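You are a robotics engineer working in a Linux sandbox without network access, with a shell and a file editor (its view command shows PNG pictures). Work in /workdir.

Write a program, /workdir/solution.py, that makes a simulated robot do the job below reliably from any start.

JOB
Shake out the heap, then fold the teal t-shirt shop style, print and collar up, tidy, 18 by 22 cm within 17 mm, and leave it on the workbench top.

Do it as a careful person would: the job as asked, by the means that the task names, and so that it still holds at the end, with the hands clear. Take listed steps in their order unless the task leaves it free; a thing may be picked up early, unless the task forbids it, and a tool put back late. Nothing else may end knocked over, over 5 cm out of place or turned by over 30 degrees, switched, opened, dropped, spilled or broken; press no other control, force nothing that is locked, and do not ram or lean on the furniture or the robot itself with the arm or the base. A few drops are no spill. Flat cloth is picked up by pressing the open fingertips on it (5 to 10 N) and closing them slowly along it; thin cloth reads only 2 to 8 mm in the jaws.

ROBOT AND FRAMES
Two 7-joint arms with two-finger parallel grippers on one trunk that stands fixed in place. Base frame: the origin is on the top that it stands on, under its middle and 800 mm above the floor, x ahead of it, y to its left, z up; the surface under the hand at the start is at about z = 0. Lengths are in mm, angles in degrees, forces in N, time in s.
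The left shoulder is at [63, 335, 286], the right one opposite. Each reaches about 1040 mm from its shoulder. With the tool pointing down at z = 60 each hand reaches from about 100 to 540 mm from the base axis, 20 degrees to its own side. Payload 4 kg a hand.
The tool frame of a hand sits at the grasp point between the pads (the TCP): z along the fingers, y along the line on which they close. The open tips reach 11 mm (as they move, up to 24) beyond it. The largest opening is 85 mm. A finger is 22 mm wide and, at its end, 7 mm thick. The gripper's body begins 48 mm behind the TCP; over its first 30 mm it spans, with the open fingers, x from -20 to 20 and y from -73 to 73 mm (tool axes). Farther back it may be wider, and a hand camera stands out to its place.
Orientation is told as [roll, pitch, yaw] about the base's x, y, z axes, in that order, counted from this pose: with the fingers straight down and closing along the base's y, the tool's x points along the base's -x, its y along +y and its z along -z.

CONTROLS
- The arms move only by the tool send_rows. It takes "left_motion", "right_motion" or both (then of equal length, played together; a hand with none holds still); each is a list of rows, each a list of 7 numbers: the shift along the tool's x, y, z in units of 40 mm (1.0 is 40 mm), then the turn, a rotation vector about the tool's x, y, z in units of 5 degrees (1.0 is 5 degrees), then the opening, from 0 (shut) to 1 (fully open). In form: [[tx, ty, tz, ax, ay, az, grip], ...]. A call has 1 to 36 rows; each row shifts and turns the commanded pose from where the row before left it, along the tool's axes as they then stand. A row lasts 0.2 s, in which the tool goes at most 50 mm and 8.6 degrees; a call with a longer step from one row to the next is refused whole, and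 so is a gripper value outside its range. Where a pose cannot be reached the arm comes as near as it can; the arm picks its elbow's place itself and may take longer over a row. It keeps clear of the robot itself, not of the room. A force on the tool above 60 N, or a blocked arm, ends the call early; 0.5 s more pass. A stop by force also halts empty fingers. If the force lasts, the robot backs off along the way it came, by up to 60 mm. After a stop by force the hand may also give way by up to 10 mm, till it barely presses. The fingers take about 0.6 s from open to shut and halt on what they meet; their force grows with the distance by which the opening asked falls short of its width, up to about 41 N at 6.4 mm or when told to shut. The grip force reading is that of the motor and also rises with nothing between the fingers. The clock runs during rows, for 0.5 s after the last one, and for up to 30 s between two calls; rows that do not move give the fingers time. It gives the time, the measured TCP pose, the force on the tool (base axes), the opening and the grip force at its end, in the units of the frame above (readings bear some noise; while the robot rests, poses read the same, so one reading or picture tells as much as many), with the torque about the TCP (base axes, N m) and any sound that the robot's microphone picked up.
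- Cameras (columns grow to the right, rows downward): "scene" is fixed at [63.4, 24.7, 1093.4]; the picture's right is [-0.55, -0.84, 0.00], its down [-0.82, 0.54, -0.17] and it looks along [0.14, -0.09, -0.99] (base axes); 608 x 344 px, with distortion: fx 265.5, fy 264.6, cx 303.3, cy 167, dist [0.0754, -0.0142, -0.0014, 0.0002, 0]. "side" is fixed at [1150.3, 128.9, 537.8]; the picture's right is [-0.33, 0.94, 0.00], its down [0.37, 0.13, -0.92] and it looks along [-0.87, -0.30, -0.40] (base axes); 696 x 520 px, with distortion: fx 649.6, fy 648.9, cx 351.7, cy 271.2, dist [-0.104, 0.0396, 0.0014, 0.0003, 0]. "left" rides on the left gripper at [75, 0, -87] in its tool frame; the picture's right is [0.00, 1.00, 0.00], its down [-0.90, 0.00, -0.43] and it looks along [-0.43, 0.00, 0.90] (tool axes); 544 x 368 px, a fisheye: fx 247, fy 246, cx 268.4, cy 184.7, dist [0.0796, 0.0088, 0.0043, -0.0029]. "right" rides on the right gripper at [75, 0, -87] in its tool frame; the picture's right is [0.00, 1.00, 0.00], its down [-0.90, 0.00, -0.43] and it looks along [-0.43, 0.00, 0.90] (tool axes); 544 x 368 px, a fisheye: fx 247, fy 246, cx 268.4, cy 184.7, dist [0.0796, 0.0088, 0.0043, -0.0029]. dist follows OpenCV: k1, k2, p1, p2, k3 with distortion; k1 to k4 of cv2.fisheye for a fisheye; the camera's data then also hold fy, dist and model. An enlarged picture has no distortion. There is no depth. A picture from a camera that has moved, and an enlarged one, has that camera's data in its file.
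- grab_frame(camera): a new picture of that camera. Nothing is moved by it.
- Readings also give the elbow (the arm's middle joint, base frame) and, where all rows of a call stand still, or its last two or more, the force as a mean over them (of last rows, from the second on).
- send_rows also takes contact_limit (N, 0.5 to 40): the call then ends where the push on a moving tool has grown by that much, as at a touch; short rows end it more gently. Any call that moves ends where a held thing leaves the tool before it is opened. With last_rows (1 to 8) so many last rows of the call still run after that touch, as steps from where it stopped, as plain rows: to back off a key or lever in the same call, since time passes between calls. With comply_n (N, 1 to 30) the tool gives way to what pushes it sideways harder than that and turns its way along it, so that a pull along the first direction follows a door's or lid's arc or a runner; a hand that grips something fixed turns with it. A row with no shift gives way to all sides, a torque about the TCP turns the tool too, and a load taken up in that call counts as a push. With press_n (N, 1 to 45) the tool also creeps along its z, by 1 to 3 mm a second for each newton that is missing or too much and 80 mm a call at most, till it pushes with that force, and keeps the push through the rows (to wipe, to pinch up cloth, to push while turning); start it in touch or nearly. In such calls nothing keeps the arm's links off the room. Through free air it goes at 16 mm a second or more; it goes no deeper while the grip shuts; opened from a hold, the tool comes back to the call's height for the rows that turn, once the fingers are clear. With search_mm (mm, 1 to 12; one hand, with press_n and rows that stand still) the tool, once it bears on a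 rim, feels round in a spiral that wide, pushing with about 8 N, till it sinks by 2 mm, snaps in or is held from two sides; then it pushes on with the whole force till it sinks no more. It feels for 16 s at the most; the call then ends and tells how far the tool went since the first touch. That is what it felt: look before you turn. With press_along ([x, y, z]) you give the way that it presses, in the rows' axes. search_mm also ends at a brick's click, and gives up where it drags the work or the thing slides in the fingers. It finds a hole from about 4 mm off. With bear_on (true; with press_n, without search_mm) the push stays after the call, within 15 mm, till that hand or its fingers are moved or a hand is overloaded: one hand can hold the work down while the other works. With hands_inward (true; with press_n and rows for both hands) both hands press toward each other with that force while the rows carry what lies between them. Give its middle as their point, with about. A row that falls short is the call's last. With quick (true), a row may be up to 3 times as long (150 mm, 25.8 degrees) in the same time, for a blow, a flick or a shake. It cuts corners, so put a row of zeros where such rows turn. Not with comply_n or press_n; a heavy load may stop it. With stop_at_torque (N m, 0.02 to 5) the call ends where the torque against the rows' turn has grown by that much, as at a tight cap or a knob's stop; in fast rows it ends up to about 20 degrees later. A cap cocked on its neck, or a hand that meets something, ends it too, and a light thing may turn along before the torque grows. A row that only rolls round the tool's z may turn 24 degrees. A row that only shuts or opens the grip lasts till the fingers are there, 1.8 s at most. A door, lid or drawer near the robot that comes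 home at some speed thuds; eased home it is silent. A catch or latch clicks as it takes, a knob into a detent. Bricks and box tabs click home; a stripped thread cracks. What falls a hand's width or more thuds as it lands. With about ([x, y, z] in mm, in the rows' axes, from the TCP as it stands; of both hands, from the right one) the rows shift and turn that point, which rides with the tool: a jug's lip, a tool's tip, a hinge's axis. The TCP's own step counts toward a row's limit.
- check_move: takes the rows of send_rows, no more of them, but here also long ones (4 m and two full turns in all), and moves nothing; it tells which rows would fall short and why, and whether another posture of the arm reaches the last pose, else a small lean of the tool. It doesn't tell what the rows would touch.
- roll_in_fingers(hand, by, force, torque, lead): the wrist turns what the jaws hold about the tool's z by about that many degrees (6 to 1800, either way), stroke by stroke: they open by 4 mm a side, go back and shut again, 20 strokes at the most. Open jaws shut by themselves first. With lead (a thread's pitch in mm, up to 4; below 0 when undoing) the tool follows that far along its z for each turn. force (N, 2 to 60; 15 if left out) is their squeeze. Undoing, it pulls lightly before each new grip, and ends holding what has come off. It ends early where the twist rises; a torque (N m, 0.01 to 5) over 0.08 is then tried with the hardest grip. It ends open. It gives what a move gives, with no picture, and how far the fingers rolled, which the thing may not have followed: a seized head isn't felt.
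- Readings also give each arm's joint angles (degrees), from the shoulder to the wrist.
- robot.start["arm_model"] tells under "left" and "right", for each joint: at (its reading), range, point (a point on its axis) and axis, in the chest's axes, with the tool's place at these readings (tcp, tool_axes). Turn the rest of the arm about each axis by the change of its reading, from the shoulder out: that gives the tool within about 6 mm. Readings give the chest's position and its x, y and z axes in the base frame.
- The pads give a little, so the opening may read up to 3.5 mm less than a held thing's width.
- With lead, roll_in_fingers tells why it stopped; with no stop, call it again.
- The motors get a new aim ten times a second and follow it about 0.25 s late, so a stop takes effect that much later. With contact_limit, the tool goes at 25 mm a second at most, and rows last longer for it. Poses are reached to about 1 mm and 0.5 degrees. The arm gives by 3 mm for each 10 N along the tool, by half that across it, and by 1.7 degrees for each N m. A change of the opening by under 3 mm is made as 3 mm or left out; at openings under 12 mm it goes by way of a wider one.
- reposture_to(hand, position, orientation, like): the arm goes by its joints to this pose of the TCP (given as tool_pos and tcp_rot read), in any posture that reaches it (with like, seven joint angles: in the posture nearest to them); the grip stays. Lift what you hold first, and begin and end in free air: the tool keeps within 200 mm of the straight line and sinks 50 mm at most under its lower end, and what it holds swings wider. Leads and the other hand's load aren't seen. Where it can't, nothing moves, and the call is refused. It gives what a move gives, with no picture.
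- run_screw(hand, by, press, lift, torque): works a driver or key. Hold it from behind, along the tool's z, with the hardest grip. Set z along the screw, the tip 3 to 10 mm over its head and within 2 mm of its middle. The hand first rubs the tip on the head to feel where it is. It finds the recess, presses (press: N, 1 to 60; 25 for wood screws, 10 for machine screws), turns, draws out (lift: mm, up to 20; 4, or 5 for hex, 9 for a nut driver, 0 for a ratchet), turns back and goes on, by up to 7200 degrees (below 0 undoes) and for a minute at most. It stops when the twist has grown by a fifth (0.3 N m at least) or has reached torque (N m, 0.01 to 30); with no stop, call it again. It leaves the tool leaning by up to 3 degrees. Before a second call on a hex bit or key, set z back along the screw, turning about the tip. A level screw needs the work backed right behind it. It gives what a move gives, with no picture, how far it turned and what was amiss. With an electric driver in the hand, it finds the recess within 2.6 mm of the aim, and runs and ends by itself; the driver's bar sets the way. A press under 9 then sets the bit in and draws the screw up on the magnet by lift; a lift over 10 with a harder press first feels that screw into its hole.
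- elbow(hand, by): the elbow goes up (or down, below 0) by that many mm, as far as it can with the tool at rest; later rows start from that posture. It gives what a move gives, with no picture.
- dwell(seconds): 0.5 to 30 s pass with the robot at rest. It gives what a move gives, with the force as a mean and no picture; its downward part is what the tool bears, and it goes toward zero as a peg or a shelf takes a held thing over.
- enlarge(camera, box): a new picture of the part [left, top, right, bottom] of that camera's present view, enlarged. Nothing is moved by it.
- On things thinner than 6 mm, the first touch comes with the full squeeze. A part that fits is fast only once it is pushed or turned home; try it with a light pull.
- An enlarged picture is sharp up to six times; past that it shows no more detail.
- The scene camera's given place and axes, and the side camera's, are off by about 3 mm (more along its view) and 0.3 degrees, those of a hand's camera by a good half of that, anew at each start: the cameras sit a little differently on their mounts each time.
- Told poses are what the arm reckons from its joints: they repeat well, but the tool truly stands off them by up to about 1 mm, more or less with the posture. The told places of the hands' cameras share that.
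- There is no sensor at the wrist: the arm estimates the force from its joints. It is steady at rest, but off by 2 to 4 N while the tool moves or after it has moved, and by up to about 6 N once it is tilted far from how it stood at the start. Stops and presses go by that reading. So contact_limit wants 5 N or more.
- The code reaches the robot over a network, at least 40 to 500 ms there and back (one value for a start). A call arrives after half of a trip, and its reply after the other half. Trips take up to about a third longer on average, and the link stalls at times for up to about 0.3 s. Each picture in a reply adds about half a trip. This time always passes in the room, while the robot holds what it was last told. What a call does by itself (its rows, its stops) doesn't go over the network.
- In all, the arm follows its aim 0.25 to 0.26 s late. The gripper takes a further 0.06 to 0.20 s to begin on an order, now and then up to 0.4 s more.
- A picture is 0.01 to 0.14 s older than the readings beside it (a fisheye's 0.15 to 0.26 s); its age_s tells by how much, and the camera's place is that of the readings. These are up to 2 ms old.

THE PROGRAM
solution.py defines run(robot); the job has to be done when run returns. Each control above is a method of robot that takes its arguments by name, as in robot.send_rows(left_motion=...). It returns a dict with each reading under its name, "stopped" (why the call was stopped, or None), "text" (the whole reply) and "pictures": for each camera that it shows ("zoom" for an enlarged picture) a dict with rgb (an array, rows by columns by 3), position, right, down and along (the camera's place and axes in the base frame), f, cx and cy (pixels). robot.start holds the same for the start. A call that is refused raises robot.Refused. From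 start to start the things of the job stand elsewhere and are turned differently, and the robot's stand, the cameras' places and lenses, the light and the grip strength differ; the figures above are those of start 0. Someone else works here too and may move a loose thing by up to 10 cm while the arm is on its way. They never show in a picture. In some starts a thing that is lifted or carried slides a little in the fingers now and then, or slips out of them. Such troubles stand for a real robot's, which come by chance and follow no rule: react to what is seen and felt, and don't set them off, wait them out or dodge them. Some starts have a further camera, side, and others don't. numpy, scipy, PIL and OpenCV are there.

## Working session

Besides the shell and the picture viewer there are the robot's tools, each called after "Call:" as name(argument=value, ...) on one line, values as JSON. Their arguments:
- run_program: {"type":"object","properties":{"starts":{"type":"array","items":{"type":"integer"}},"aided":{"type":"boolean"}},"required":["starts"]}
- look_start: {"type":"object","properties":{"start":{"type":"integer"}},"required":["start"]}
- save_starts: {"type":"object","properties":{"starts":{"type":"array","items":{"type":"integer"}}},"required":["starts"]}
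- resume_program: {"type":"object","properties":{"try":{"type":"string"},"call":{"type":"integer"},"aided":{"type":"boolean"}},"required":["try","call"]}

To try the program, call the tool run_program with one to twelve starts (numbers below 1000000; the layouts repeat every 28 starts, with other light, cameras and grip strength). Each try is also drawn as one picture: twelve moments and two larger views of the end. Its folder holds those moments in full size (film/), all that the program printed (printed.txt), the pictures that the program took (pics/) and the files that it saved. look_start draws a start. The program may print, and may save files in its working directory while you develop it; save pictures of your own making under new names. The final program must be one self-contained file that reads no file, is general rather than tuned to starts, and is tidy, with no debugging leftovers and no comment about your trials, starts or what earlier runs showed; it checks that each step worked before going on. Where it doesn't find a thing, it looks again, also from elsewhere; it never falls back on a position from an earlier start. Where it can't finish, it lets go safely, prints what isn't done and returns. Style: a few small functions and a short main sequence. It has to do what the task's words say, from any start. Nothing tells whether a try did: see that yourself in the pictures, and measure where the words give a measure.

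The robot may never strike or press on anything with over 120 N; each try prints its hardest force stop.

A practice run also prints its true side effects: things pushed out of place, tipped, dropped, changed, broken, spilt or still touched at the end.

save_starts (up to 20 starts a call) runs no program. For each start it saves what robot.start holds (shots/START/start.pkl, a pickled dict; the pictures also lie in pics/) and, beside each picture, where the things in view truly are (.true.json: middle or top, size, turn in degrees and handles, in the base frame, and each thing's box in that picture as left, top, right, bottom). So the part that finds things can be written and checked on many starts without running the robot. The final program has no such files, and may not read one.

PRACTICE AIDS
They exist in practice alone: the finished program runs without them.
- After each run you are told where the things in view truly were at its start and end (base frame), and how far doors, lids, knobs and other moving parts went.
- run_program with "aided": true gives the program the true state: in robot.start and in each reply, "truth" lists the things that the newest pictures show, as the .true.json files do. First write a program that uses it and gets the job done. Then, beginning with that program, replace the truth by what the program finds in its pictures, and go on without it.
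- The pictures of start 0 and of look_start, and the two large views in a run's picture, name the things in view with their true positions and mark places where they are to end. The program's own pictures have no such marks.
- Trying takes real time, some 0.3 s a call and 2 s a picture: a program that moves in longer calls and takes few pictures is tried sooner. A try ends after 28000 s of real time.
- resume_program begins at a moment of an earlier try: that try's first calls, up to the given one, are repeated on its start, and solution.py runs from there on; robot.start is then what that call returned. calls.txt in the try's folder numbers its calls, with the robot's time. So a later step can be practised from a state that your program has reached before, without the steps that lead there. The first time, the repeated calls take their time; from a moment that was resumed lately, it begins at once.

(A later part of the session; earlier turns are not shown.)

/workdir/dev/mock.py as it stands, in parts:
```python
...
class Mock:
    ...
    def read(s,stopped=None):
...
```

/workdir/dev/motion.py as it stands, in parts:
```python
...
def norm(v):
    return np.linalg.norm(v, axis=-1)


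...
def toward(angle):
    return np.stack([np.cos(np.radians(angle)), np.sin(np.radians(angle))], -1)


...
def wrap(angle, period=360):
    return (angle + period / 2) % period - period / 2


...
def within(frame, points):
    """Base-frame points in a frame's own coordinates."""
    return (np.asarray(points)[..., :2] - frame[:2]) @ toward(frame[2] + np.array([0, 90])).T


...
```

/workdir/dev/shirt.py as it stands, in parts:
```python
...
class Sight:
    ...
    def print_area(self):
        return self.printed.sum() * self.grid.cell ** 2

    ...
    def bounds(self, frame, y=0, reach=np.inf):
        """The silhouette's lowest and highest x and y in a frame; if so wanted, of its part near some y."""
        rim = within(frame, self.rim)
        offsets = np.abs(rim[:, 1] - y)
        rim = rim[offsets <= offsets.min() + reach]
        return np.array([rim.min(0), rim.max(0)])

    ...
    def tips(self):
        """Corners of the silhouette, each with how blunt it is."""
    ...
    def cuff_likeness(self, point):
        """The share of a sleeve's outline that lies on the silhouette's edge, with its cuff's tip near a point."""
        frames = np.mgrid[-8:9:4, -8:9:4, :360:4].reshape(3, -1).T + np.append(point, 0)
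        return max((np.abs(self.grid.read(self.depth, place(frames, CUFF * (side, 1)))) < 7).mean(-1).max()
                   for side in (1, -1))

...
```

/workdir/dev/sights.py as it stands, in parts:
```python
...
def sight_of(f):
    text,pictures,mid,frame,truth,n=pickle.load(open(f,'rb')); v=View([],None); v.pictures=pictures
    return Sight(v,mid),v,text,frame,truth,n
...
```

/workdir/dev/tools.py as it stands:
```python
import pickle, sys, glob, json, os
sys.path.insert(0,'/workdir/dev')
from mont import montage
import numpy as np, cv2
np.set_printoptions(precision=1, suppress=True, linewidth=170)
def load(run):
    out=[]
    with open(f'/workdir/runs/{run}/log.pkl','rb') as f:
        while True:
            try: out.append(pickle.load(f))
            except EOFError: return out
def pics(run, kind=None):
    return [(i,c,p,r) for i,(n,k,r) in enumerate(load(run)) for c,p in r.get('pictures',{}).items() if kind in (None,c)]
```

```bash
cd /workdir; cat dev/act.py; cat dev/lg.sh; cat dev/sights.py
```

```text
# ---------------------------------------------------------------- handling the cloth

PRESS = 2.3
RELEASE = (1, 1, 18), (2, 4, 36), (4, 8, 36), (30, 28, 36), (30, 130, 36)


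def shortening(opening):
    """How far the fingertips draw back as they open."""
    return 13.3 * (opening / OPEN) ** 2.8


class Worker:
    def __init__(self, robot):
        self.robot, self.arms, self.bench = robot, Arms(robot), Bench()
        self.planner = Planner(self.arms, self.bench)
        self.cloth = None
        self.tried = []

    def travel(self, goals, busy=None):
        """Takes empty hands to their goals. A hand without one is parked clear of the other's places."""
        arms, planner = self.arms, self.planner
        busy = np.array([p[:3] for p in goals.values()]) if busy is None else busy
        goals = {h: goals[h] if h in goals else planner.parking(h, busy) for h in HANDS}
        first, second = sorted(HANDS, key=lambda h: planner.crowding(
            *(goals[h][:3] if each == h else arms.now(each)[:3] for each in HANDS)))
        if not arms.swing(first, goals[first]):
            arms.swing(second, planner.parking(second, np.linspace(arms.now(first), goals[first], 5)[:, :3]))
            if not arms.swing(first, goals[first]):
                arms.circle(first, goals[first])
        if not arms.swing(second, goals[second]):
            arms.circle(second, goals[second])

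    def view_of(self, target, turn=0):
        goals = self.planner.viewpoints(target, turn)
        self.travel(goals)
        self.arms.follow({h: [p] for h, p in goals.items()})
        return View([self.robot.grab_frame(camera=c)["pictures"][c] for c in ("scene", *goals)], self.arms.bodies())

    def survey(self):
        """Finds the shirt and maps the bare bench around it and between the arms."""
        pictures = self.robot.start["pictures"]
        first = View([pictures[c] for c in ("scene", *HANDS)], self.arms.bodies())
        self.cloth = self.bench.find_cloth(first)
        if self.cloth is not None:
            self.bench.add(first, self.cloth)
        second = self.view_of(np.array([280.0, 0.0]))
        self.cloth = self.bench.find_cloth(second) if self.cloth is None else self.cloth
        sight = self.look()
        self.bench.add(second, self.cloth)
        return sight

    def look(self):
        for attempt, elsewhere in enumerate([(300, 0), (400, 450), (400, -450), (100, 750), (100, -750), (300, 0)]):
            with contextlib.suppress(Trouble):
                view = self.view_of(np.array(elsewhere, float) if self.cloth is None else self.cloth, 7 * attempt)
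                self.cloth = self.bench.find_cloth(view)
                sight = None if self.cloth is None else Sight(view, self.cloth)
                if sight and sight.area > 12000 and sight.hidden < 0.08 + 0.1 * attempt:
                    self.cloth = sight.middle
                    self.bench.add(view, self.cloth)
                    return sight
        raise Unfinished("the shirt is not to be seen")

    def worn(self, spots):
        """A cost that keeps the hands from places where a step has failed."""
        return sum((3 * over(60 - norm(spots[..., :2] - before)) for before in self.tried), 0 * spots[..., 0])

    def reaching(self, corners):
        """The cost of pinching two corners, the first with the left hand."""
        spots = at([spot for spot, _ in corners], 0)
        return self.planner.paths(*spots[:, None]) + 0.1 * self.planner.crowding(*spots) + self.worn(spots).max()

    def pinch(self, ways, outwards, height=18):
        """Presses the open fingertips on the cloth where the ways begin, and closes them along it.

        The finger that stands farther in stays in its place, so that the cloth is not drawn along.
        """
        arms, starts, inward = self.arms, {}, {}
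        for (hand, way), outward in zip(ways.items(), outwards):
            closing = toward(way[0, 3] + 90)
            inward[hand] = at(-closing * (outward @ closing) / 2, 0)
            starts[hand] = way[0] + pose(-PINCH * inward[hand], 0, opening=PINCH)
            self.tried.append(way[0, :2])
        self.travel({h: arms.reach(h, at(p, 150), p[3], p[4:6], PINCH) for h, p in starts.items()},
                    np.vstack([*ways.values()])[:, :3])
        arms.follow({h: [*(arms.reach(h, at(p, z), p[3], p[4:6], PINCH) for z in (110, 85, 62)),
                         *(p + pose(UP * z, 0) for z in (44, 30, height))] for h, p in starts.items()})
        for hand, p in starts.items():
            if not arms.follow({hand: [p - pose(UP * 14, 0)]}, step=5, contact_limit=6):
                raise Trouble("the fingers did not meet the bench")
        openings = np.append(np.linspace(PINCH, 0, 9)[1:], 0)
        rises = shortening(PINCH) - shortening(openings) - PRESS
        arms.follow({h: arms.now(h) + pose(np.outer(PINCH - openings, inward[h]) + np.outer(rises, UP), 0,
                                           opening=openings - PINCH) for h in ways})
        if not all(arms.holds(h) for h in ways):
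            raise Trouble("the fingers closed on nothing")
        del self.tried[-len(ways):]

    def carry(self, ways, part=slice(None), **options):
        """Takes the hands along a part of their ways, leaning them further where the arms' reach needs it."""
        return self.arms.follow({h: [self.arms.reach(h, p[:3], p[3], p[4:6]) for p in way[part]]
                                 for h, way in ways.items()}, **options)

    def set_down(self, ways, first, step):
        """Takes the hands to the ends of their ways and lets go."""
        self.carry(ways, slice(first, None), step=step)
        self.release(list(ways), unit(sum(way[-1, :2] - way[-3, :2] for way in ways.values())))

    def release(self, hands, onward):
        """Opens the fingers, slips them off the cloth's edge and lifts them."""
        ways = {}
        for hand in hands:
            p = self.arms.now(hand)
            rise = 0.4 * np.abs(p[4:6] @ toward(p[3] + 90))
            ways[hand] = [self.arms.reach(hand, p[:3] + at(onward[:2] * ahead, up + rise), p[3], p[4:6], opening)
                          for ahead, up, opening in RELEASE]
        with contextlib.suppress(Trouble):
            self.arms.follow(ways, step=30)

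    def shake(self, hands, stroke, times):
        down = {h: np.append(self.arms.tool(h)[1].T @ (-stroke * UP / 40), [0, 0, 0, 0]) for h in hands}
        stopped = self.arms.send({h: [row.tolist(), (-row).tolist()] * times for h, row in down.items()}, quick=True)
        if stopped:
            raise Trouble(stopped)

    def let_go(self, hand):
        p = self.arms.now(hand)
        with contextlib.suppress(Trouble):
            self.arms.follow({hand: [self.arms.reach(hand, at(p, z), p[3], p[4:6], PINCH)
                                     for z in (p[2] + 2, p[2] + 4, p[2] + 6, max(p[2] + 8, 200))]})

    def put_down(self):
        """Lets go of whatever is held, low over the bare bench, and lifts the hands."""
        arms = self.arms
        first, last = sorted(HANDS, key=lambda h: (arms.holds(h), self.bench.read("room", arms.now(h))))
        self.let_go(first)
        p = arms.now(last)
        if arms.holds(last) and p[2] > 100:
            spots = self.bench.spots(60)
            costs = self.planner.effort(last, at(spots, 100)) + 0.3 * norm(spots - p[:2]) + 2 * over(150 - self.bench.read("room", spots))
            self.cloth = spots[np.argmin(costs)]
            above, low = (arms.reach(last, at(self.cloth, z)) for z in (max(p[2], 300), 90))
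            arms.swing(first, self.planner.parking(first, np.linspace(p, above, 5)[:, :3]))
            try:
                arms.follow({last: [above, low]})
            except Trouble:
                arms.swing(last, low)
        self.let_go(last)

    def shake_out(self, sight, tips):
        """Lifts the shirt by one of some tips, shakes it, and draws it out. Gives where that tip ends."""
        arms, planner = self.arms, self.planner

        def cost(choice):
            hand, point, blunt = choice
            spot = at(sight.tip(point)[0], 0)
            return planner.effort(hand, spot) + 600 * blunt - 0.3 * norm(point - sight.middle) + self.worn(spot)

        hand, point, _ = min(((h, *tip) for h in HANDS for tip in tips), key=cost)
        spot, outward = sight.tip(point)
        hang, frame = planner.strip(hand, spot, planner.sleeve_hand())
        tail, head = place(frame, [(0, -STRIP), (0, 0)])
        onward = unit(head - tail)
        path = np.array([at(spot, 0), at(spot, 200), at(hang, HANG), at(tail + 50 * onward, STRIP - 30),
                         at(tail + 250 * onward, 240), at(head, 10)])
        if norm(hang - tail) > 200:
            path[3:5, 2] = 250, 150
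        bearings = arms.bearing(hand, path)
        first = planner.grip(hand, pose(path, 0), outward, bearings - bearings[0])
        way = {hand: pose(path, planner.grip(hand, first[-1:], onward)[0, 3] + bearings - bearings[-1])}
        way[hand][:2], way[hand][2, 3] = first[:2], bearings[2] + 180
        self.pinch(way, [outward], 24)
        self.carry(way, slice(1, 3))
        arms.raise_elbows()
        self.shake([hand], 70, 3)
        self.set_down(way, 3, 36)
        self.cloth = (head + tail) / 2
        return head

    def stretch(self, ways, first):
        """Draws the hands apart till the cloth is taut, and widens the rest of their ways to suit."""
        arms, span = self.arms, ways["left"][first, :3] - ways["right"][first, :3]
        away = {"left": pose(unit(span), 0), "right": pose(-unit(span), 0)}
        self.carry({h: way + 70 * away[h] for h, way in ways.items()}, [first], step=8, contact_limit=5)
        for hand in HANDS:
            ways[hand][first:] += away[hand] * (norm(arms.now("left")[:2] - arms.now("right")[:2]) - 16 - norm(span)) / 2

    def lay(self, corners, paths, frame, stretch=False):
        """Lifts the shirt by two corners, shakes it, and lays it down along two paths in a frame."""
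        spots, outwards = zip(*corners)
        laid = [place(frame, path) for path in paths]
        *leads, turns, _ = self.planner.leads(spots, [path[0] for path in laid])
        turns = np.pad(np.append([0, 0], turns), (0, len(laid[0]) - 1), "edge")
        ways = self.planner.ways([np.vstack([at(spot, 0), at(spot, 120), *parts]) for spot, *parts in zip(spots, leads, laid)],
                                 outwards, turns)
        self.tried.append(frame[:2])
        self.pinch(ways, outwards)
        self.carry(ways, slice(1, 7))
        self.arms.raise_elbows()
        if stretch:
            self.stretch(ways, 6)
            self.carry(ways, [6])
        self.shake(HANDS, 50, 2)
        self.set_down(ways, 7, 35)
        self.tried.pop()
        self.cloth = np.mean([path[-4, :2] for path in laid], 0)

    def lay_best(self, plans):
        """Makes the cheapest of some lays, each given by its cost and its arguments. Tells whether there was one."""
        if plans:
            note(f"chosen {min(plans, key=lambda plan: plan[0])[3].round()} costs {[round(plan[0]) for plan in plans]}")
            self.lay(*min(plans, key=lambda plan: plan[0])[1:])
        return bool(plans)

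    def spread(self, corners):
        """Holds the shirt taut by two far corners, so that it falls open. Tells whether they were in reach.

        If the corners are its own right and left cuff, in that order, it comes to lie on its print.
        """
        planner, plans = self.planner, []
        grips = np.array([(1, 0), (-1, 0)]) * min(0.5 * norm(corners[0][0] - corners[1][0]), 200)
        for step in (1, -1):
            held, reaching = [spot for spot, _ in corners[::step]], self.reaching(corners[::step])
            paths = laying(grips[::step], SPREAD)

            def cost(frames, rough):
                hem = planner.paths(*(place(frames, [(x, -260, 0)]) for x in (132, -132)[::step]), rough)
                return planner.lay(frames, paths, held, rough) + np.minimum(hem, 250) + self.worn(frames)

            if reaching < LIMIT:
                frames, costs = planner.places(SPREAD, cost, count=120)
                plans.append((reaching + costs.min(), corners[::step], paths, frames[np.argmin(costs)], True))
        return self.lay_best(plans)

    def lay_by_hem(self, corners):
        """Lays the shirt out by its hem, where it can be folded. Tells whether that was in reach."""
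        planner, plans = self.planner, []
        frames, folding = planner.fold_places()
        for step in (1, -1):
            held, reaching = [spot for spot, _ in corners[::step]], self.reaching(corners[::step])
            paths = laying(HEM_GRIPS[::step], COVER)
            costs = planner.lay(frames, paths, held) + self.worn(frames)
            best = np.argmin(costs + 6 * over(costs - LIMIT) + folding)
            note(f"option {step} reach {reaching:.0f} lay {costs[best]:.0f} folding {folding[best]:.0f} goal {frames[best].round()}")
            if max(reaching, costs[best]) < LIMIT:
                plans.append((reaching + costs[best] + folding[best], corners[::step], paths, frames[best]))
        return self.lay_best(plans)

    def best_fold(self, frame, folds):
        """The cheapest of some folds, each given with a cost of its own: its whole cost, and each hand's path."""
        plans = []
        for cost, fold in folds:
            paths, costs = [place(frame, path) for path in fold], self.planner.folding(frame, fold)
            plans.append((cost + costs.min() + sum(self.worn(path[0]) for path in paths), paths[::(1, -1)[costs.argmin()]]))
        cost, paths = min(plans, key=lambda plan: plan[0])
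        note(f"fold cost {cost:.0f} own {self.planner.paths(*paths, square=True):.0f} via {[within(frame, p[[0, 1, -1]]).round().astype(int).tolist() for p in paths]}")
        return cost, paths

    def fold(self, paths):
        """Pinches the cloth where two paths begin and carries it over along them."""
        outwards = [unit(path[1, :2] - path[-1, :2]) for path in paths]
        ways = self.planner.ways(paths, outwards, square=True)
        self.pinch(ways, outwards)
        self.set_down(ways, 1, 30)
        self.cloth = np.mean([path[-1, :2] for path in paths], 0)
#!/bin/sh
# compact log: lg.sh RUN STARTS...
r=$1; shift
for s in "$@"; do echo == $s; grep 'NOTE\|REFUSED\|STOP=\|leant' runs/${r}_start$s/log.txt | grep -v ' grip \|option\|sleeve hand\|as much as was asked\| body \| end$' | sed 's/NOTE //; s/ folding -//; s/  */ /g; s/\. / /g; s/\.\]/]/g' | cut -c1-150 | uniq; done
from tools import *
exec(''.join(open(f'dev/{n}.py').read() for n in ('motion','vision','shirt')))
def sight_of(f):
    text,pictures,mid,frame,truth,n=pickle.load(open(f,'rb')); v=View([],None); v.pictures=pictures
    return Sight(v,mid),v,text,frame,truth,n
def draw(f,half=330,overlay=True):
    s,v,text,frame,truth,n=sight_of(f)
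    g=Grid(s.middle,2*half,2*half/400); acc=np.zeros((g.count,g.count,3)); w=np.zeros((g.count,g.count,1))
    for (rgb,clear,_),(p,_) in zip(v.layers(g,4),v.pictures):
        k=clear[...,None]*(1 if p.get('model')=='fisheye' else .01); acc+=k*rgb; w+=k
    im=(acc/(w+1e-9)).astype(np.uint8)[...,::-1].copy()
    if overlay and frame is not None and not text.startswith('rect'):
        pts=along(OUTLINE,12); m=np.abs(s.depth_at(place(frame,pts)))<8
        for q,k in zip(g.cells(place(frame,pts)),m): cv2.circle(im,tuple(q.astype(int)),1,(0,255,0) if k else (0,0,255),-1)
    if truth:
        for k,q in enumerate(truth['own_corners']): cv2.circle(im,tuple(g.cells(np.array(q)).astype(int)),5 if q[2]<7 else 8,((255,0,0),(255,160,0),(255,0,255),(0,120,255))[k],2)
    im=np.ascontiguousarray(np.rot90(im[::-1]))
    words=text.split()
    t=(f"{words[3]} f{words[7]}" if words[0]=='area' else text[5:17])+(f" o{truth.get('lies_open')} z{truth['top_z']:.0f}" if truth else '')
    cv2.putText(im,f"{f.split('start')[1].split('/')[0]} #{n} {t}",(4,22),0,0.7,(0,255,255),2)
    return im
if __name__=='__main__':
    cols=int(sys.argv[1]); ims=[]
    for run in sys.argv[2:]:
        run,_,sel=run.partition(':'); fs=sorted(glob.glob(f'runs/{run}/sight*.pkl'))
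        if sel: fs=eval(f'fs[{sel}]')
        row=[draw(f) for f in fs]; ims+=row+[np.zeros_like(row[0])]*(-len(row)%cols)
    montage(ims,'v/a.png',cols,1700//cols)
```

```bash
cd /workdir; rm -f v/a.png; python3 dev/sights.py 8 014_start2 014_start9 014_start13; sh dev/lg.sh 014 2 9 13
```

```text
== 2
#12 t=17.6 area 28004 share 0.19 print 0
#31 t=95.7 area 42020 share 0.31 print 0
#31 t=95.7 chosen [224 288 45] costs [11, 257]
#51 t=151.9 area 97608 share 0.50 print 4
#51 t=151.9 chosen [224 0 158] costs [149, 301]
#71 t=211.3 area 135996 share 0.78 print 0
#71 t=211.3 fold cost 55 own 12 via [[[132, -396], [132, -396], [47, -396]], [[165, -104], [165, -104], [28, -104]]]
#85 t=264.7 rect [299 435] made 1 low [-206 -421] high [93 14] fill 0.81 print 0 frame [220 2 157]
#85 t=264.7 fold cost 0 own 0 via [[[-125, -390], [-125, -390], [-48, -390]], [[-179, -115], [-179, -115], [-18, -115]]]
#99 t=314.0 rect [177 438] made 2 low [ -89 -425] high [89 13] fill 0.95 print 0 frame [221 1 158]
#99 t=314.0 fold cost 38 own 38 via [[[-69, -34], [-69, -34], [-69, -413]], [[70, -34], [70, -34], [70, -413]]]
#106 send_rows t=341.4 real=1209 left_motion=13 right_motion=13 STOP=stopped in row 12 (right hand): the held thing left the tool; the commanded pose 
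#116 t=366.0 rect [174 296] made 3 low [ -87 -283] high [87 13] fill 0.85 print 0 frame [384 104 185]
#116 t=366.0 offset 0
#117 t=366.0 area 43852 share 0.27 print 0
#133 t=420.9 area 51968 share 0.34 print 6572
#133 t=420.9 chosen [200 288 52] costs [21, 279]
#152 t=470.7 area 63800 share 0.30 print 692
#170 t=533.8 area 44844 share 0.30 print 96
#170 t=533.8 chosen [176 288 68] costs [25, 329]
#189 t=601.3 area 104504 share 0.62 print 0
#205 t=657.1 area 41432 share 0.24 print 864
== 9
#12 t=31.5 area 27520 share 0.19 print 16
#29 t=100.0 area 50420 share 0.30 print 1652
#29 t=100.0 chosen [ 80 432 128] costs [143]
#47 t=148.4 area 90048 share 0.60 print 5672
#47 t=148.4 chosen [ 80 432 128] costs [147]
#66 t=211.1 area 97260 share 0.61 print 0
#66 t=211.1 chosen [296 120 -22] costs [6837]
#87 t=271.5 area 127360 share 0.69 print 0
#87 t=271.5 fold cost 5392 own 643 via [[[-175, -103], [-270, -103], [-98, -103]], [[-128, -374], [-223, -374], [-131, -374]]]
#87 t=271.5 chosen [296 120 -22] costs [7163]
#106 t=344.8 area 118356 share 0.60 print 0
#129 t=423.2 area 55816 share 0.29 print 0
#129 t=423.2 chosen [ 80 432 128] costs [177, 859]
#148 t=473.4 area 77960 share 0.35 print 0
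#163 t=535.8 area 61912 share 0.31 print 0
#163 t=535.8 chosen [ 80 432 128] costs [159, 800]
#182 t=590.4 area 77120 share 0.33 print 0
#197 t=650.3 area 50300 share 0.28 print 0
== 13
#12 t=27.2 area 24280 share 0.19 print 0
#28 t=81.7 area 45860 share 0.34 print 2952
#28 t=81.7 chosen [ 200 -336 112] costs [28]
#47 t=126.6 area 100476 share 0.60 print 0
#47 t=126.6 chosen [224 0 22] costs [174, 479]
#69 t=179.8 area 134160 share 0.80 print 0
#69 t=179.8 fold cost 59 own 0 via [[[162, -119], [162, -119], [31, -119]], [[126, -389], [126, -389], [53, -389]]]
#83 t=231.0 rect [315 427] made 1 low [-229 -418] high [87 10] fill 0.76 print 0 frame [227 -3 21]
#83 t=231.0 fold cost 27 own 27 via [[[-199, -103], [-199, -103], [-5, -103]], [[-125, -396], [-125, -396], [-65, -396]]]
REFUSED reposture_to left [ 58 -178 174] it found no way there; nothing moved
REFUSED reposture_to right [ 237 -431 173] it found no way there; nothing moved
#103 t=282.2 rect [192 424] made 2 low [ -96 -411] high [96 13] fill 0.93 print 0 frame [220 -13 22]
#103 t=282.2 fold cost 35 own 36 via [[[-65, -38], [-65, -38], [-65, -409]], [[78, -30], [78, -30], [78, -417]]]
#118 t=328.4 rect [191 226] made 3 low [ -96 -213] high [96 13] fill 0.92 print 6168 frame [ 312 -245 24]
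#118 t=328.4 offset 10
```

View /workdir/v/a.png

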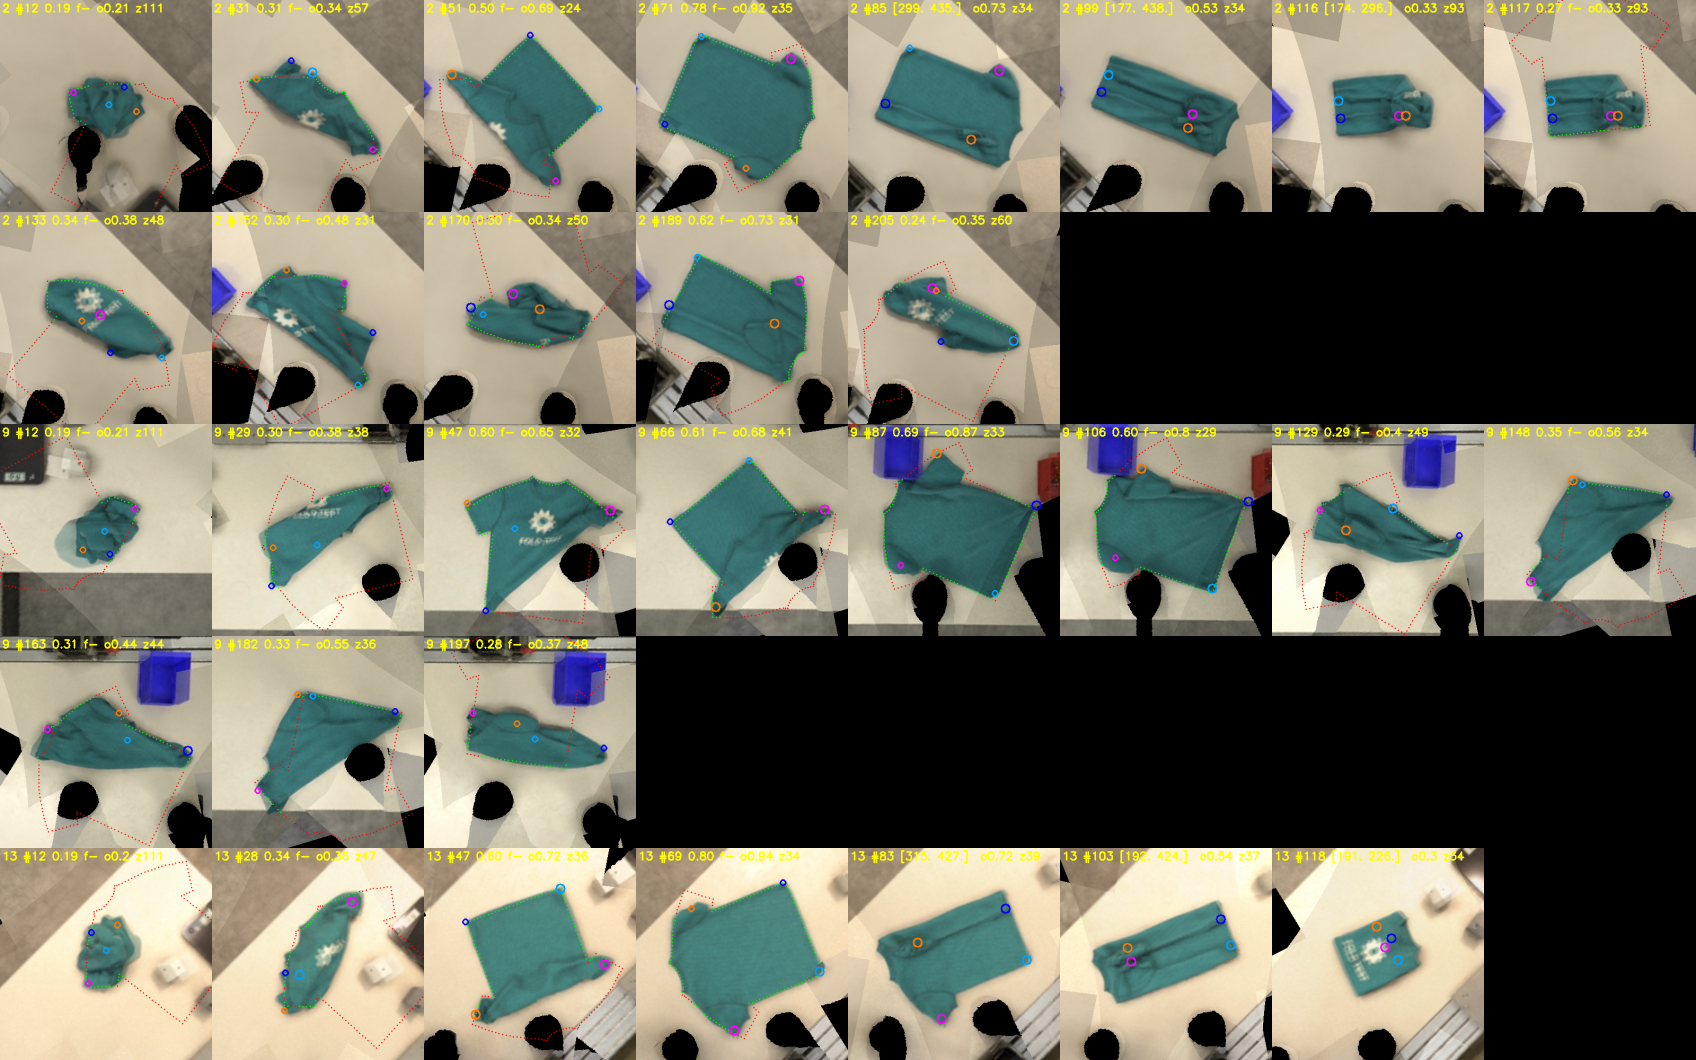

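```bash
cd /workdir; cat dev/t35.py; cat > dev/t36.py <<'E'
from sights import *
def wedge(s, point):
    best=0
    rays = toward(np.arange(0,360,2))[:,None]*np.arange(30,191,10)[:,None]
    for d in [(0,0),(5,0),(-5,0),(0,5),(0,-5)]:
        sh=(np.abs(s.grid.read(s.depth, point+d+rays))<8).mean(-1)
        i=sh.argmax(); far=np.abs(wrap(np.arange(0,360,2)-2*i))>16
        best=max(best, sh[far].max())
    return best
rows=[]
for f in sorted(glob.glob('runs/01[0-4]_start*/sight*.pkl')):
    s,v,text,frame,truth,n=sight_of(f)
    if not truth or not text.startswith('area') or s.area>112000: continue
    oc=np.array(truth['own_corners'])[:,:2]
    for p,b in s.tips():
        d=norm(oc-p)
        rows.append((f,n,s.area,s.cuff_likeness(p),wedge(s,p),b,d[2:].min(),d[:2].min(),norm(p-s.middle)))
pickle.dump(rows,open('/tmp/t36.pkl','wb'))
E
time python3 dev/t36.py; python3 - <<'E'
import pickle, numpy as np
r=pickle.load(open('/tmp/t36.pkl','rb')); a=np.array([x[2:] for x in r]); a=a[a[:,0]>33000]
cuff=(a[:,4]<70)&(a[:,4]<a[:,5]); hem=(a[:,5]<50)&~cuff
print(len(a),cuff.sum(),hem.sum())
for lo in np.arange(0.3,1,0.1):
    print('like %.1f'%lo, end=' ')
    for w in np.arange(0,1.0,0.2):
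        k=(a[:,1]>lo)&(a[:,1]<=lo+0.1001)&(a[:,2]>w)&(a[:,2]<=w+0.2001)&(a[:,3]<0.42)
        print('| %3d c %3d h %3d o'%((k&cuff).sum(),(k&hem).sum(),(k&~cuff&~hem).sum()),end=' ')
    print()
E
```

```text
# cuff likeness of tips against the truth
from sights import *
rows=[]
for f in sorted(glob.glob('runs/01[0-4]_start*/sight*.pkl')):
    s,v,text,frame,truth,n=sight_of(f)
    if not truth or not text.startswith('area') or s.area>110000: continue
    own=np.array(truth['own_corners'])[:,:2]
    for p,b in s.tips():
        d=norm(own-p); rows.append((f[5:].replace('_start',':').replace('/sight','.')[:-4],s.area,s.cuff_likeness(p),b,d[2:].min(),d[:2].min(),norm(p-s.middle)))
pickle.dump(rows,open('/tmp/t35.pkl','wb'))
1277 442 241
like 0.3 |   0 c   0 h   0 o |   0 c   0 h   0 o |   0 c   0 h   0 o |   0 c   0 h   0 o |   0 c   0 h   0 o 
like 0.4 |   0 c   0 h   0 o |  10 c   2 h   1 o |  25 c   5 h  11 o |   6 c   2 h  34 o |   4 c   4 h  40 o 
like 0.5 |   0 c   0 h   0 o |  24 c   3 h   4 o |  96 c  17 h  35 o |  32 c  14 h  25 o |   7 c  17 h   6 o 
like 0.6 |   0 c   0 h   0 o |   4 c   0 h   3 o |  52 c  11 h  21 o |  22 c   5 h  12 o |  10 c  17 h   9 o 
like 0.7 |   0 c   0 h   0 o |   0 c   2 h   2 o |  22 c   7 h   7 o |  14 c   3 h   2 o |   2 c  89 h   4 o 
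like 0.8 |   0 c   0 h   0 o |   0 c   0 h   0 o |   5 c   3 h   3 o |   1 c   1 h   3 o |   1 c  11 h   0 o 
like 0.9 |   0 c   0 h   0 o |   0 c   0 h   0 o |   7 c   0 h   1 o |  20 c   0 h   0 o |   0 c   0 h   1 o 
real	4m27.006s
user	3m41.816s
sys	0m43.376s
```

```bash
cd /workdir; cat > /tmp/p.py <<'E'
import pickle, numpy as np, itertools
r=pickle.load(open('/tmp/t36.pkl','rb'))
G={}
for x in r: G.setdefault(x[0],[]).append(x[2:])
G={k:np.array(v) for k,v in G.items()}
def ev(wl,ww,wb,wd,lo,hi,show=False):
    c=h=o=0
    for k,a in G.items():
        if not lo<a[0,0]<=hi: continue
        cost=-wl*a[:,1]+ww*a[:,2]+wb*a[:,3]-wd*a[:,6]
        t=a[cost.argmin()]
        if t[4]<70 and t[4]<t[5]+15: c+=1
        elif t[5]<50: h+=1
        else:
            o+=1
            if show: print(k,t.round(2))
    return c,h,o
for w in [(0,0,600,.3),(600,0,600,.3),(600,600,600,.3),(600,400,300,.3),(600,600,300,0),(600,600,600,0),(900,600,600,0),(600,300,600,.1),(0,600,600,0),(0,600,600,.3),(400,600,300,.3)]:
    print(w,[ev(*w,lo,hi) for lo,hi in ((0,31000),(31000,60000),(60000,85000),(85000,112000))])
E
python3 /tmp/p.py
```

```text
(0, 0, 600, 0.3) [(46, 0, 2), (44, 14, 6), (8, 11, 3), (62, 12, 2)]
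(600, 0, 600, 0.3) [(48, 0, 0), (33, 17, 14), (12, 6, 4), (27, 48, 1)]
(600, 600, 600, 0.3) [(48, 0, 0), (38, 11, 15), (14, 4, 4), (74, 2, 0)]
(600, 400, 300, 0.3) [(48, 0, 0), (36, 13, 15), (15, 3, 4), (76, 0, 0)]
(600, 600, 300, 0) [(48, 0, 0), (36, 8, 20), (13, 5, 4), (64, 2, 10)]
(600, 600, 600, 0) [(48, 0, 0), (36, 12, 16), (15, 4, 3), (75, 1, 0)]
(900, 600, 600, 0) [(48, 0, 0), (35, 13, 16), (15, 3, 4), (75, 1, 0)]
(600, 300, 600, 0.1) [(48, 0, 0), (39, 12, 13), (16, 3, 3), (72, 4, 0)]
(0, 600, 600, 0) [(48, 0, 0), (40, 11, 13), (16, 3, 3), (59, 6, 11)]
(0, 600, 600, 0.3) [(48, 0, 0), (44, 10, 10), (15, 4, 3), (63, 6, 7)]
(400, 600, 300, 0.3) [(48, 0, 0), (35, 12, 17), (13, 4, 5), (62, 2, 12)]
```

```bash
cd /workdir; grep -H "left the tool" runs/*/log.txt | sed 's/real=[0-9]* //; s/STOP=stopped//; s/: the held.*//; s/runs\///; s/\/log.txt//' | head -50; for r in 010 011 012 014; do echo $r $(ls -d runs/${r}_* | sed 's/.*start//'); done; grep -il "slid\|slip" runs/*/*.txt | head
```

```text
007_start10:#65 send_rows t=189.9 left_motion=26 right_motion=26  in row 20 (right hand)
010_start6:#84 send_rows t=314.5 left_motion=25 right_motion=25  in row 25 (right hand)
012_start10:#147 send_rows t=493.2 left_motion=13 right_motion=13  in row 6 (left hand)
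014_start2:#106 send_rows t=341.4 left_motion=13 right_motion=13  in row 12 (right hand)
010 0 10 11 12 13 16 2 3 4 5 6 7
011 0 10 11 12 16 2 3 4 5 6 7 9
012 0 10 11 12 14 16 2 3 4 5 6 7
014 13 15 16 18 19 2 20 22 4 6 8 9
runs/009_start0/log.txt
runs/009_start10/log.txt
runs/009_start16/log.txt
runs/009_start2/log.txt
runs/009_start3/log.txt
runs/009_start4/log.txt
```

```bash
cd /workdir; ls runs/014_start2 runs/014_start2/film | head -50; grep -n "#10[0-9] " -A2 runs/014_start2/log.txt | cut -c1-260 | head -40; tail -5 runs/014_start13/log.txt | cut -c1-600
```

```text
runs/014_start2:
calls.txt
film
film.png
log.pkl
log.txt
pics
printed.txt
sight01.pkl
sight02.pkl
sight03.pkl
sight04.pkl
sight05.pkl
sight06.pkl
sight07.pkl
sight08.pkl
sight09.pkl
sight10.pkl
sight11.pkl
sight12.pkl
sight13.pkl
solution.py

runs/014_start2/film:
00_0s.png
01_53s.png
02_77s.png
03_123s.png
04_152s.png
05_212s.png
06_265s.png
07_351s.png
08_421s.png
09_534s.png
10_602s.png
11_664s.png
258:#100 reposture_to t=321.1 real=1092 hand=right position=[158, 39, 174] like=[78, 20, 0, 110, 0, 51, 80]
259-     r p=[158.6, 38.8, 173.6] r=[0, -3, -22] F=[2.9, 0.2, 0.5] w=85.3 g=0.1 q=[79, 20, 1, 110, 4, 51, 78]
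260:#101 reposture_to t=329.6 real=1103 hand=left position=[296, -16, 173] like=[50, 34, 0, 89, 0, 73, -28]
261-     l p=[296.2, -16.5, 172.6] r=[0, -18, 158] F=[-0.1, -1.6, 0.7] w=85.3 g=0.0 q=[48, 34, -3, 88, -7, 74, -26]
262:#102 send_rows t=331.8 real=1108 left_motion=6 right_motion=6
263-     l p=[296.0, -16.3, 41.1] r=[0, -17, 158] F=[-0.1, -0.7, 2.0] w=44.8 g=0.0 q=[48, 46, -3, 95, -7, 54, -24]
264-     r p=[158.4, 38.7, 41.8] r=[0, -3, -21] F=[1.6, -0.6, 0.9] w=44.0 g=0.0 q=[79, 35, 2, 118, 4, 28, 78]
265:#103 send_rows t=333.7 real=1122 left_motion=7 contact_limit=6 STOP=stopped in row 5 (left hand): the force on the tool changed by as much as was asked; the commanded p
266-     l p=[296.4, -16.8, 27.9] r=[0, -17, 158] F=[0.4, -0.3, 3.5] w=44.8 g=0.1 q=[48, 47, -3, 96, -7, 53, -24]
267:#104 send_rows t=335.6 real=1137 right_motion=7 contact_limit=6 STOP=stopped in row 5 (right hand): the force on the tool changed by as much as was asked; the commanded 
268-     r p=[158.6, 39.5, 27.2] r=[0, -3, -22] F=[1.0, -0.2, 3.1] w=44.4 g=0.4 q=[79, 37, 2, 118, 4, 26, 77]
269:#105 send_rows t=338.3 real=1165 left_motion=9 right_motion=9
270-     l p=[304.7, 2.2, 30.1] r=[0, -17, 158] F=[-0.3, -2.2, 5.1] w=7.1 g=3.4 q=[46, 46, -3, 98, -6, 52, -22]
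271-     r p=[166.6, 59.0, 28.8] r=[0, -4, -22] F=[1.3, -3.1, 7.5] w=6.9 g=3.7 q=[79, 38, 2, 114, 5, 28, 77]
272:#106 send_rows t=341.4 real=1209 left_motion=13 right_motion=13 STOP=stopped in row 12 (right hand): the held thing left the tool; the commanded pose is now the measured
273-     l p=[370.0, 171.1, 181.3] r=[8, -17, 157] F=[0.8, -1.4, -0.1] w=3.2 g=27.7 q=[17, 26, -5, 101, -6, 70, 2]
274-     r p=[229.4, 207.8, 176.8] r=[35, 2, -21] F=[1.8, -0.2, -0.6] w=0.0 g=18.0 q=[71, 25, -2, 114, 6, 6, 80]
275:#107 send_rows t=343.2 real=1241 right_motion=4
276-     r p=[228.9, 207.4, 220.1] r=[35, 2, -21] F=[0.9, 1.9, -0.9] w=43.5 g=0.0 q=[70, 21, -4, 110, 6, 14, 80]
277:#108 reposture_to t=348.3 real=1317 hand=right position=[314, -117, 354] like=[40, 7, 0, 91, 0, 87, 0]
278-     r p=[314.5, -116.6, 354.0] r=[0, -5, -140] F=[2.3, 1.4, -1.5] w=43.5 g=0.0 q=[40, 6, 0, 91, 0, 87, 1]
279:#109 send_rows t=350.9 real=1349 left_motion=9
280-     l p=[367.5, 167.5, 114.5] r=[0, 0, 158] F=[0.2, -0.2, 1.1] w=2.8 g=27.1 q=[23, 22, -6, 121, 4, 37, -10]
281-#110 send_rows t=353.1 real=1364 left_motion=6
TRUTH open=0.3 top=34.0 size=[215. 179.] {'centre': [354.0, -325.0, 13.0], 'own_corners': [[402.0, -373.0, 8.0], [334.0, -394.0, 11.0], [373.0, -354.0, 12.0], [437.0, -328.0, 15.0]], 'neck': [413.0, -432.0, 2.0]}
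NOTE #118 t=328.4 offset 10
NOTE #118 t=328.4 offset 10
#119 grab_frame t=None real=1331 camera=side
NOTE #119 t=328.4 end
```

```bash
cd /workdir; cat dev/t30.py; python3 dev/t30.py 014 012; rm -f v/a.png; python3 dev/close.py 5 160 014_start13:-1:-100 014_start19:-1:-100 014_start20:-1:-100 014_start4:-1:-100 014_start15:-1:-100 014_start18:-1:-100 014_start22:-1:-100 014_start16:-1:-100 014_start6:-1:-100 014_start8:-1:-100
```

```text
from sights import *
for run in sys.argv[1:]:
    out=''
    for f in sorted(glob.glob(f'runs/{run}/sight*.pkl'))[-2:]:
        s,v,text,frame,truth,n=sight_of(f); g=s.squared(frame); b=s.bounds(g); d=np.ptp(b,axis=0)
        out+=f' | turn {g[2]-frame[2]:.1f} {d.round()} fill {s.area/d.prod():.2f} print {s.print_area()} off {within(g,s.grid.xy[s.printed]).mean(0).round() if s.print_area()>500 else ""}'
    print(run,out)
014 
012 
```

View /workdir/v/a.png

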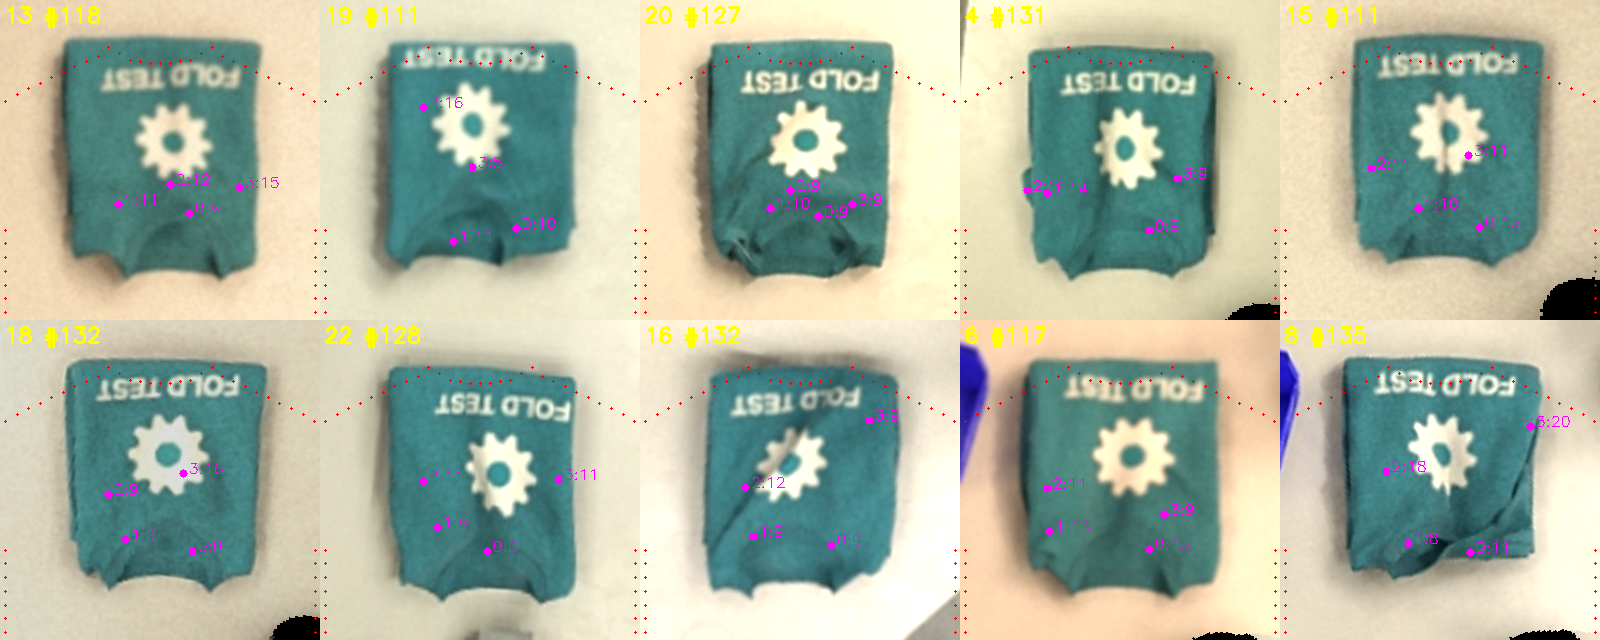

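```bash
cd /workdir; cat > dev/t37.py <<'E'
from sights import *
for run in sys.argv[1:]:
  for d in sorted(glob.glob(f'runs/{run}_start*')):
    for f in sorted(glob.glob(f'{d}/sight*.pkl')):
        text=pickle.load(open(f,'rb'))[0]
        if 'made 3' not in text and 'made 2' not in text: continue
        s,v,text,frame,truth,n=sight_of(f); b=s.bounds(frame); dd=np.ptp(b,axis=0)
        t=''
        if truth:
            c=np.array(truth['corners'])[:,:2]; t=f"true {np.sort(norm(c-np.roll(c,1,0))[:2]).round()} top {truth['top_z']} neck {within(frame,np.array(truth['neck'])).round()} {truth['neck'][2]}"
        r=cv2.minAreaRect(s.rim.astype(np.float32))[1]
        print(d[5:],n,dd.round(),np.sort(r).round(),f'fill {s.area/dd.prod():.2f}',t, (within(frame,s.grid.xy[s.printed]).mean(0)[1]-b[0,1]).round() if s.print_area()>500 else '', s.print_area())
E
python3 dev/t37.py 014 012
```

```text
014_start13 103 [192. 424.] [189. 425.] fill 0.93 true [185. 403.] top 37.0 neck [19. 10.] 2.0  0
014_start13 118 [191. 226.] [191. 226.] fill 0.92 true [179. 215.] top 34.0 neck [  15. -212.] 2.0 143.0 6168
014_start15 94 [179. 429.] [178. 430.] fill 0.94 true [181. 412.] top 41.0 neck [-7.  7.] 2.0  0
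014_start15 111 [175. 215.] [175. 215.] fill 0.94 true [178. 206.] top 35.0 neck [  -7. -197.] 2.0 134.0 7192
014_start16 117 [187. 433.] [186. 432.] fill 0.96 true [166. 427.] top 38.0 neck [-5.  5.] 2.0  0
014_start16 132 [190. 214.] [186. 216.] fill 0.92 true [170. 211.] top 50.0 neck [ -10. -200.] 3.0 139.0 5248
014_start18 115 [184. 436.] [184. 437.] fill 0.95 true [182. 410.] top 43.0 neck [-1.  4.] 2.0  0
014_start18 132 [187. 219.] [187. 217.] fill 0.90 true [158. 202.] top 35.0 neck [   1. -195.] 2.0 146.0 6760
014_start19 96 [182. 439.] [182. 439.] fill 0.93 true [186. 420.] top 42.0 neck [-17.   3.] 2.0  0
014_start19 111 [188. 218.] [186. 218.] fill 0.88 true [176. 211.] top 36.0 neck [ -26. -198.] 4.0 146.0 5872
014_start2 99 [177. 438.] [177. 438.] fill 0.95 true [174. 413.] top 34.0 neck [-1.  5.] 2.0  0
014_start2 116 [174. 296.] [174. 296.] fill 0.85 true [175. 284.] top 93.0 neck [ 47. -68.] 42.0  0
014_start20 98 [179. 434.] [177. 435.] fill 0.93 true [175. 408.] top 36.0 neck [5. 6.] 2.0  0
014_start20 112 [179. 424.] [179. 424.] fill 0.93 true [174. 389.] top 35.0 neck [-0.  7.] 2.0  0
014_start20 127 [181. 227.] [181. 227.] fill 0.93 true [161. 203.] top 38.0 neck [  -6. -214.] 2.0 148.0 7228
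014_start22 113 [183. 435.] [182. 435.] fill 0.92 true [163. 412.] top 42.0 neck [19.  5.] 2.0  0
014_start22 128 [182. 225.] [182. 225.] fill 0.92 true [165. 210.] top 36.0 neck [   8. -204.] 2.0 151.0 6880
014_start4 114 [180. 430.] [180. 430.] fill 0.95 true [182. 415.] top 47.0 neck [6. 5.] 2.0  0
014_start4 131 [188. 221.] [186. 221.] fill 0.90 true [164. 207.] top 37.0 neck [   3. -205.] 2.0 151.0 6760
014_start6 101 [188. 430.] [186. 429.] fill 0.93 true [187. 410.] top 38.0 neck [5. 9.] 2.0  0
014_start6 117 [193. 226.] [194. 226.] fill 0.92 true [183. 197.] top 36.0 neck [   2. -208.] 2.0 156.0 7320
014_start8 120 [197. 436.] [196. 437.] fill 0.90 true [195. 416.] top 39.0 neck [-4.  4.] 2.0  0
014_start8 135 [192. 210.] [192. 210.] fill 0.89 true [186. 205.] top 46.0 neck [  -7. -181.] 28.0 148.0 6652
012_start0 95 [183. 430.] [183. 430.] fill 0.92 true [178. 418.] top 38.0 neck [-0.  8.] 2.0  0
012_start0 110 [182. 224.] [182. 224.] fill 0.93 true [159. 215.] top 38.0 neck [   3. -207.] 2.0 151.0 7500
012_start10 111 [177. 439.] [177. 438.] fill 0.95 true [173. 435.] top 38.0 neck [16.  2.] 2.0  0
012_start10 125 [175. 433.] [175. 433.] fill 0.96 true [173. 416.] top 38.0 neck [10.  3.] 2.0  0
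012_start10 139 [177. 431.] [177. 431.] fill 0.95 true [173. 417.] top 38.0 neck [8. 4.] 2.0  0
012_start10 155 [178. 435.] [178. 435.] fill 0.94 true [173. 429.] top 37.0 neck [23. -0.] 2.0  0
012_start10 175 [180. 215.] [180. 215.] fill 0.90 true [172. 202.] top 48.0 neck [  16. -196.] 12.0 149.0 6776
012_start11 112 [175. 433.] [175. 433.] fill 0.95 true [168. 426.] top 48.0 neck [13.  3.] 2.0  0
012_start11 132 [177. 215.] [177. 215.] fill 0.90 true [156. 211.] top 36.0 neck [  20. -194.] 3.0 142.0 6536
012_start12 97 [185. 432.] [185. 432.] fill 0.91 true [181. 436.] top 40.0 neck [-7.  4.] 2.0  0
012_start12 112 [186. 234.] [186. 234.] fill 0.90 true [147. 230.] top 37.0 neck [  -8. -206.] 2.0 145.0 7488
012_start14 98 [172. 436.] [172. 436.] fill 0.93 true [178. 413.] top 40.0 neck [-17.   4.] 2.0  0
012_start14 113 [178. 212.] [178. 212.] fill 0.90 true [176. 178.] top 41.0 neck [ -24. -196.] 3.0 141.0 6272
012_start16 117 [177. 441.] [177. 441.] fill 0.91 true [160. 422.] top 49.0 neck [13.  4.] 3.0  0
012_start16 132 [179. 221.] [179. 221.] fill 0.90 true [165. 214.] top 44.0 neck [  11. -200.] 2.0 146.0 7076
012_start2 96 [174. 436.] [174. 436.] fill 0.94 true [170. 441.] top 38.0 neck [10.  4.] 2.0  0
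012_start2 110 [174. 430.] [174. 430.] fill 0.94 true [171. 424.] top 37.0 neck [10.  6.] 2.0  0
012_start2 124 [174. 428.] [174. 428.] fill 0.94 true [171. 423.] top 37.0 neck [5. 5.] 2.0  0
012_start2 140 [189. 220.] [189. 220.] fill 0.88 true [163. 208.] top 40.0 neck [  -3. -198.] 2.0 154.0 6112
012_start3 95 [180. 426.] [180. 426.] fill 0.90 true [185. 436.] top 47.0 neck [0. 8.] 2.0  0
012_start3 110 [180. 219.] [180. 219.] fill 0.86 true [156. 221.] top 44.0 neck [  -0. -197.] 2.0 136.0 6368
012_start5 95 [172. 431.] [172. 431.] fill 0.95 true [175. 422.] top 48.0 neck [-6.  7.] 2.0  0
012_start5 112 [178. 220.] [178. 220.] fill 0.92 true [161. 216.] top 37.0 neck [  -6. -198.] 2.0 156.0 7488
012_start7 146 [184. 430.] [184. 430.] fill 0.92 true [189. 417.] top 42.0 neck [11.  6.] 2.0  0
012_start7 165 [182. 208.] [182. 208.] fill 0.89 true [179. 202.] top 41.0 neck [  18. -189.] 2.0 136.0 6276
```

```bash
cd /workdir; cat > dev/t38.py <<'E'
from sights import *
for run in sys.argv[1:]:
  for d in sorted(glob.glob(f'runs/{run}_start*')):
    for f in sorted(glob.glob(f'{d}/sight*.pkl')):
        text=pickle.load(open(f,'rb'))[0]
        if 'made 3' not in text: continue
        s,v,text,frame,truth,n=sight_of(f); b=s.bounds(frame)
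        c=within(frame,np.array(truth['corners']))
        print(d[5:],b.round().astype(int).tolist(),c.round().astype(int).tolist(),np.array(truth['corners'])[:,2].astype(int).tolist(), truth['lies_open'])
E
python3 dev/t38.py 014
```

```text
014_start13 [[-96, -213], [96, 13]] [[-84, -201], [95, -205], [100, 10], [-95, 13]] [10, 11, 10, 12] 0.3
014_start15 [[-88, -202], [88, 13]] [[87, 16], [-91, 16], [-87, -184], [77, -190]] [7, 7, 14, 5] 0.27
014_start16 [[-95, -201], [95, 13]] [[-79, 13], [-84, -199], [90, -174], [91, 9]] [24, 16, 4, 29] 0.28
014_start18 [[-94, -206], [94, 13]] [[83, -193], [92, 9], [-93, 14], [-75, -195]] [16, 23, 6, 6] 0.27
014_start19 [[-94, -205], [94, 13]] [[-90, -199], [86, -190], [93, 2], [-89, 12]] [25, 16, 12, 9] 0.27
014_start2 [[-87, -283], [87, 13]] [[87, -279], [82, 5], [-84, -61], [-87, -279]] [2, 14, 18, 7] 0.33
014_start20 [[-90, -214], [90, 13]] [[-80, -194], [79, -209], [88, 11], [-88, 9]] [17, 10, 15, 13] 0.28
014_start22 [[-91, -212], [91, 13]] [[-81, -194], [83, -207], [90, 6], [-91, 15]] [22, 11, 14, 21] 0.27
014_start4 [[-94, -208], [94, 13]] [[82, -195], [88, 12], [-86, 12], [-83, -196]] [4, 14, 9, 15] 0.28
014_start6 [[-97, -213], [97, 13]] [[-93, 4], [-87, -193], [94, -201], [90, 9]] [9, 23, 9, 16] 0.29
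014_start8 [[-96, -197], [96, 13]] [[-96, 11], [-90, -194], [93, -173], [90, 0]] [11, 22, 2, 19] 0.26
```

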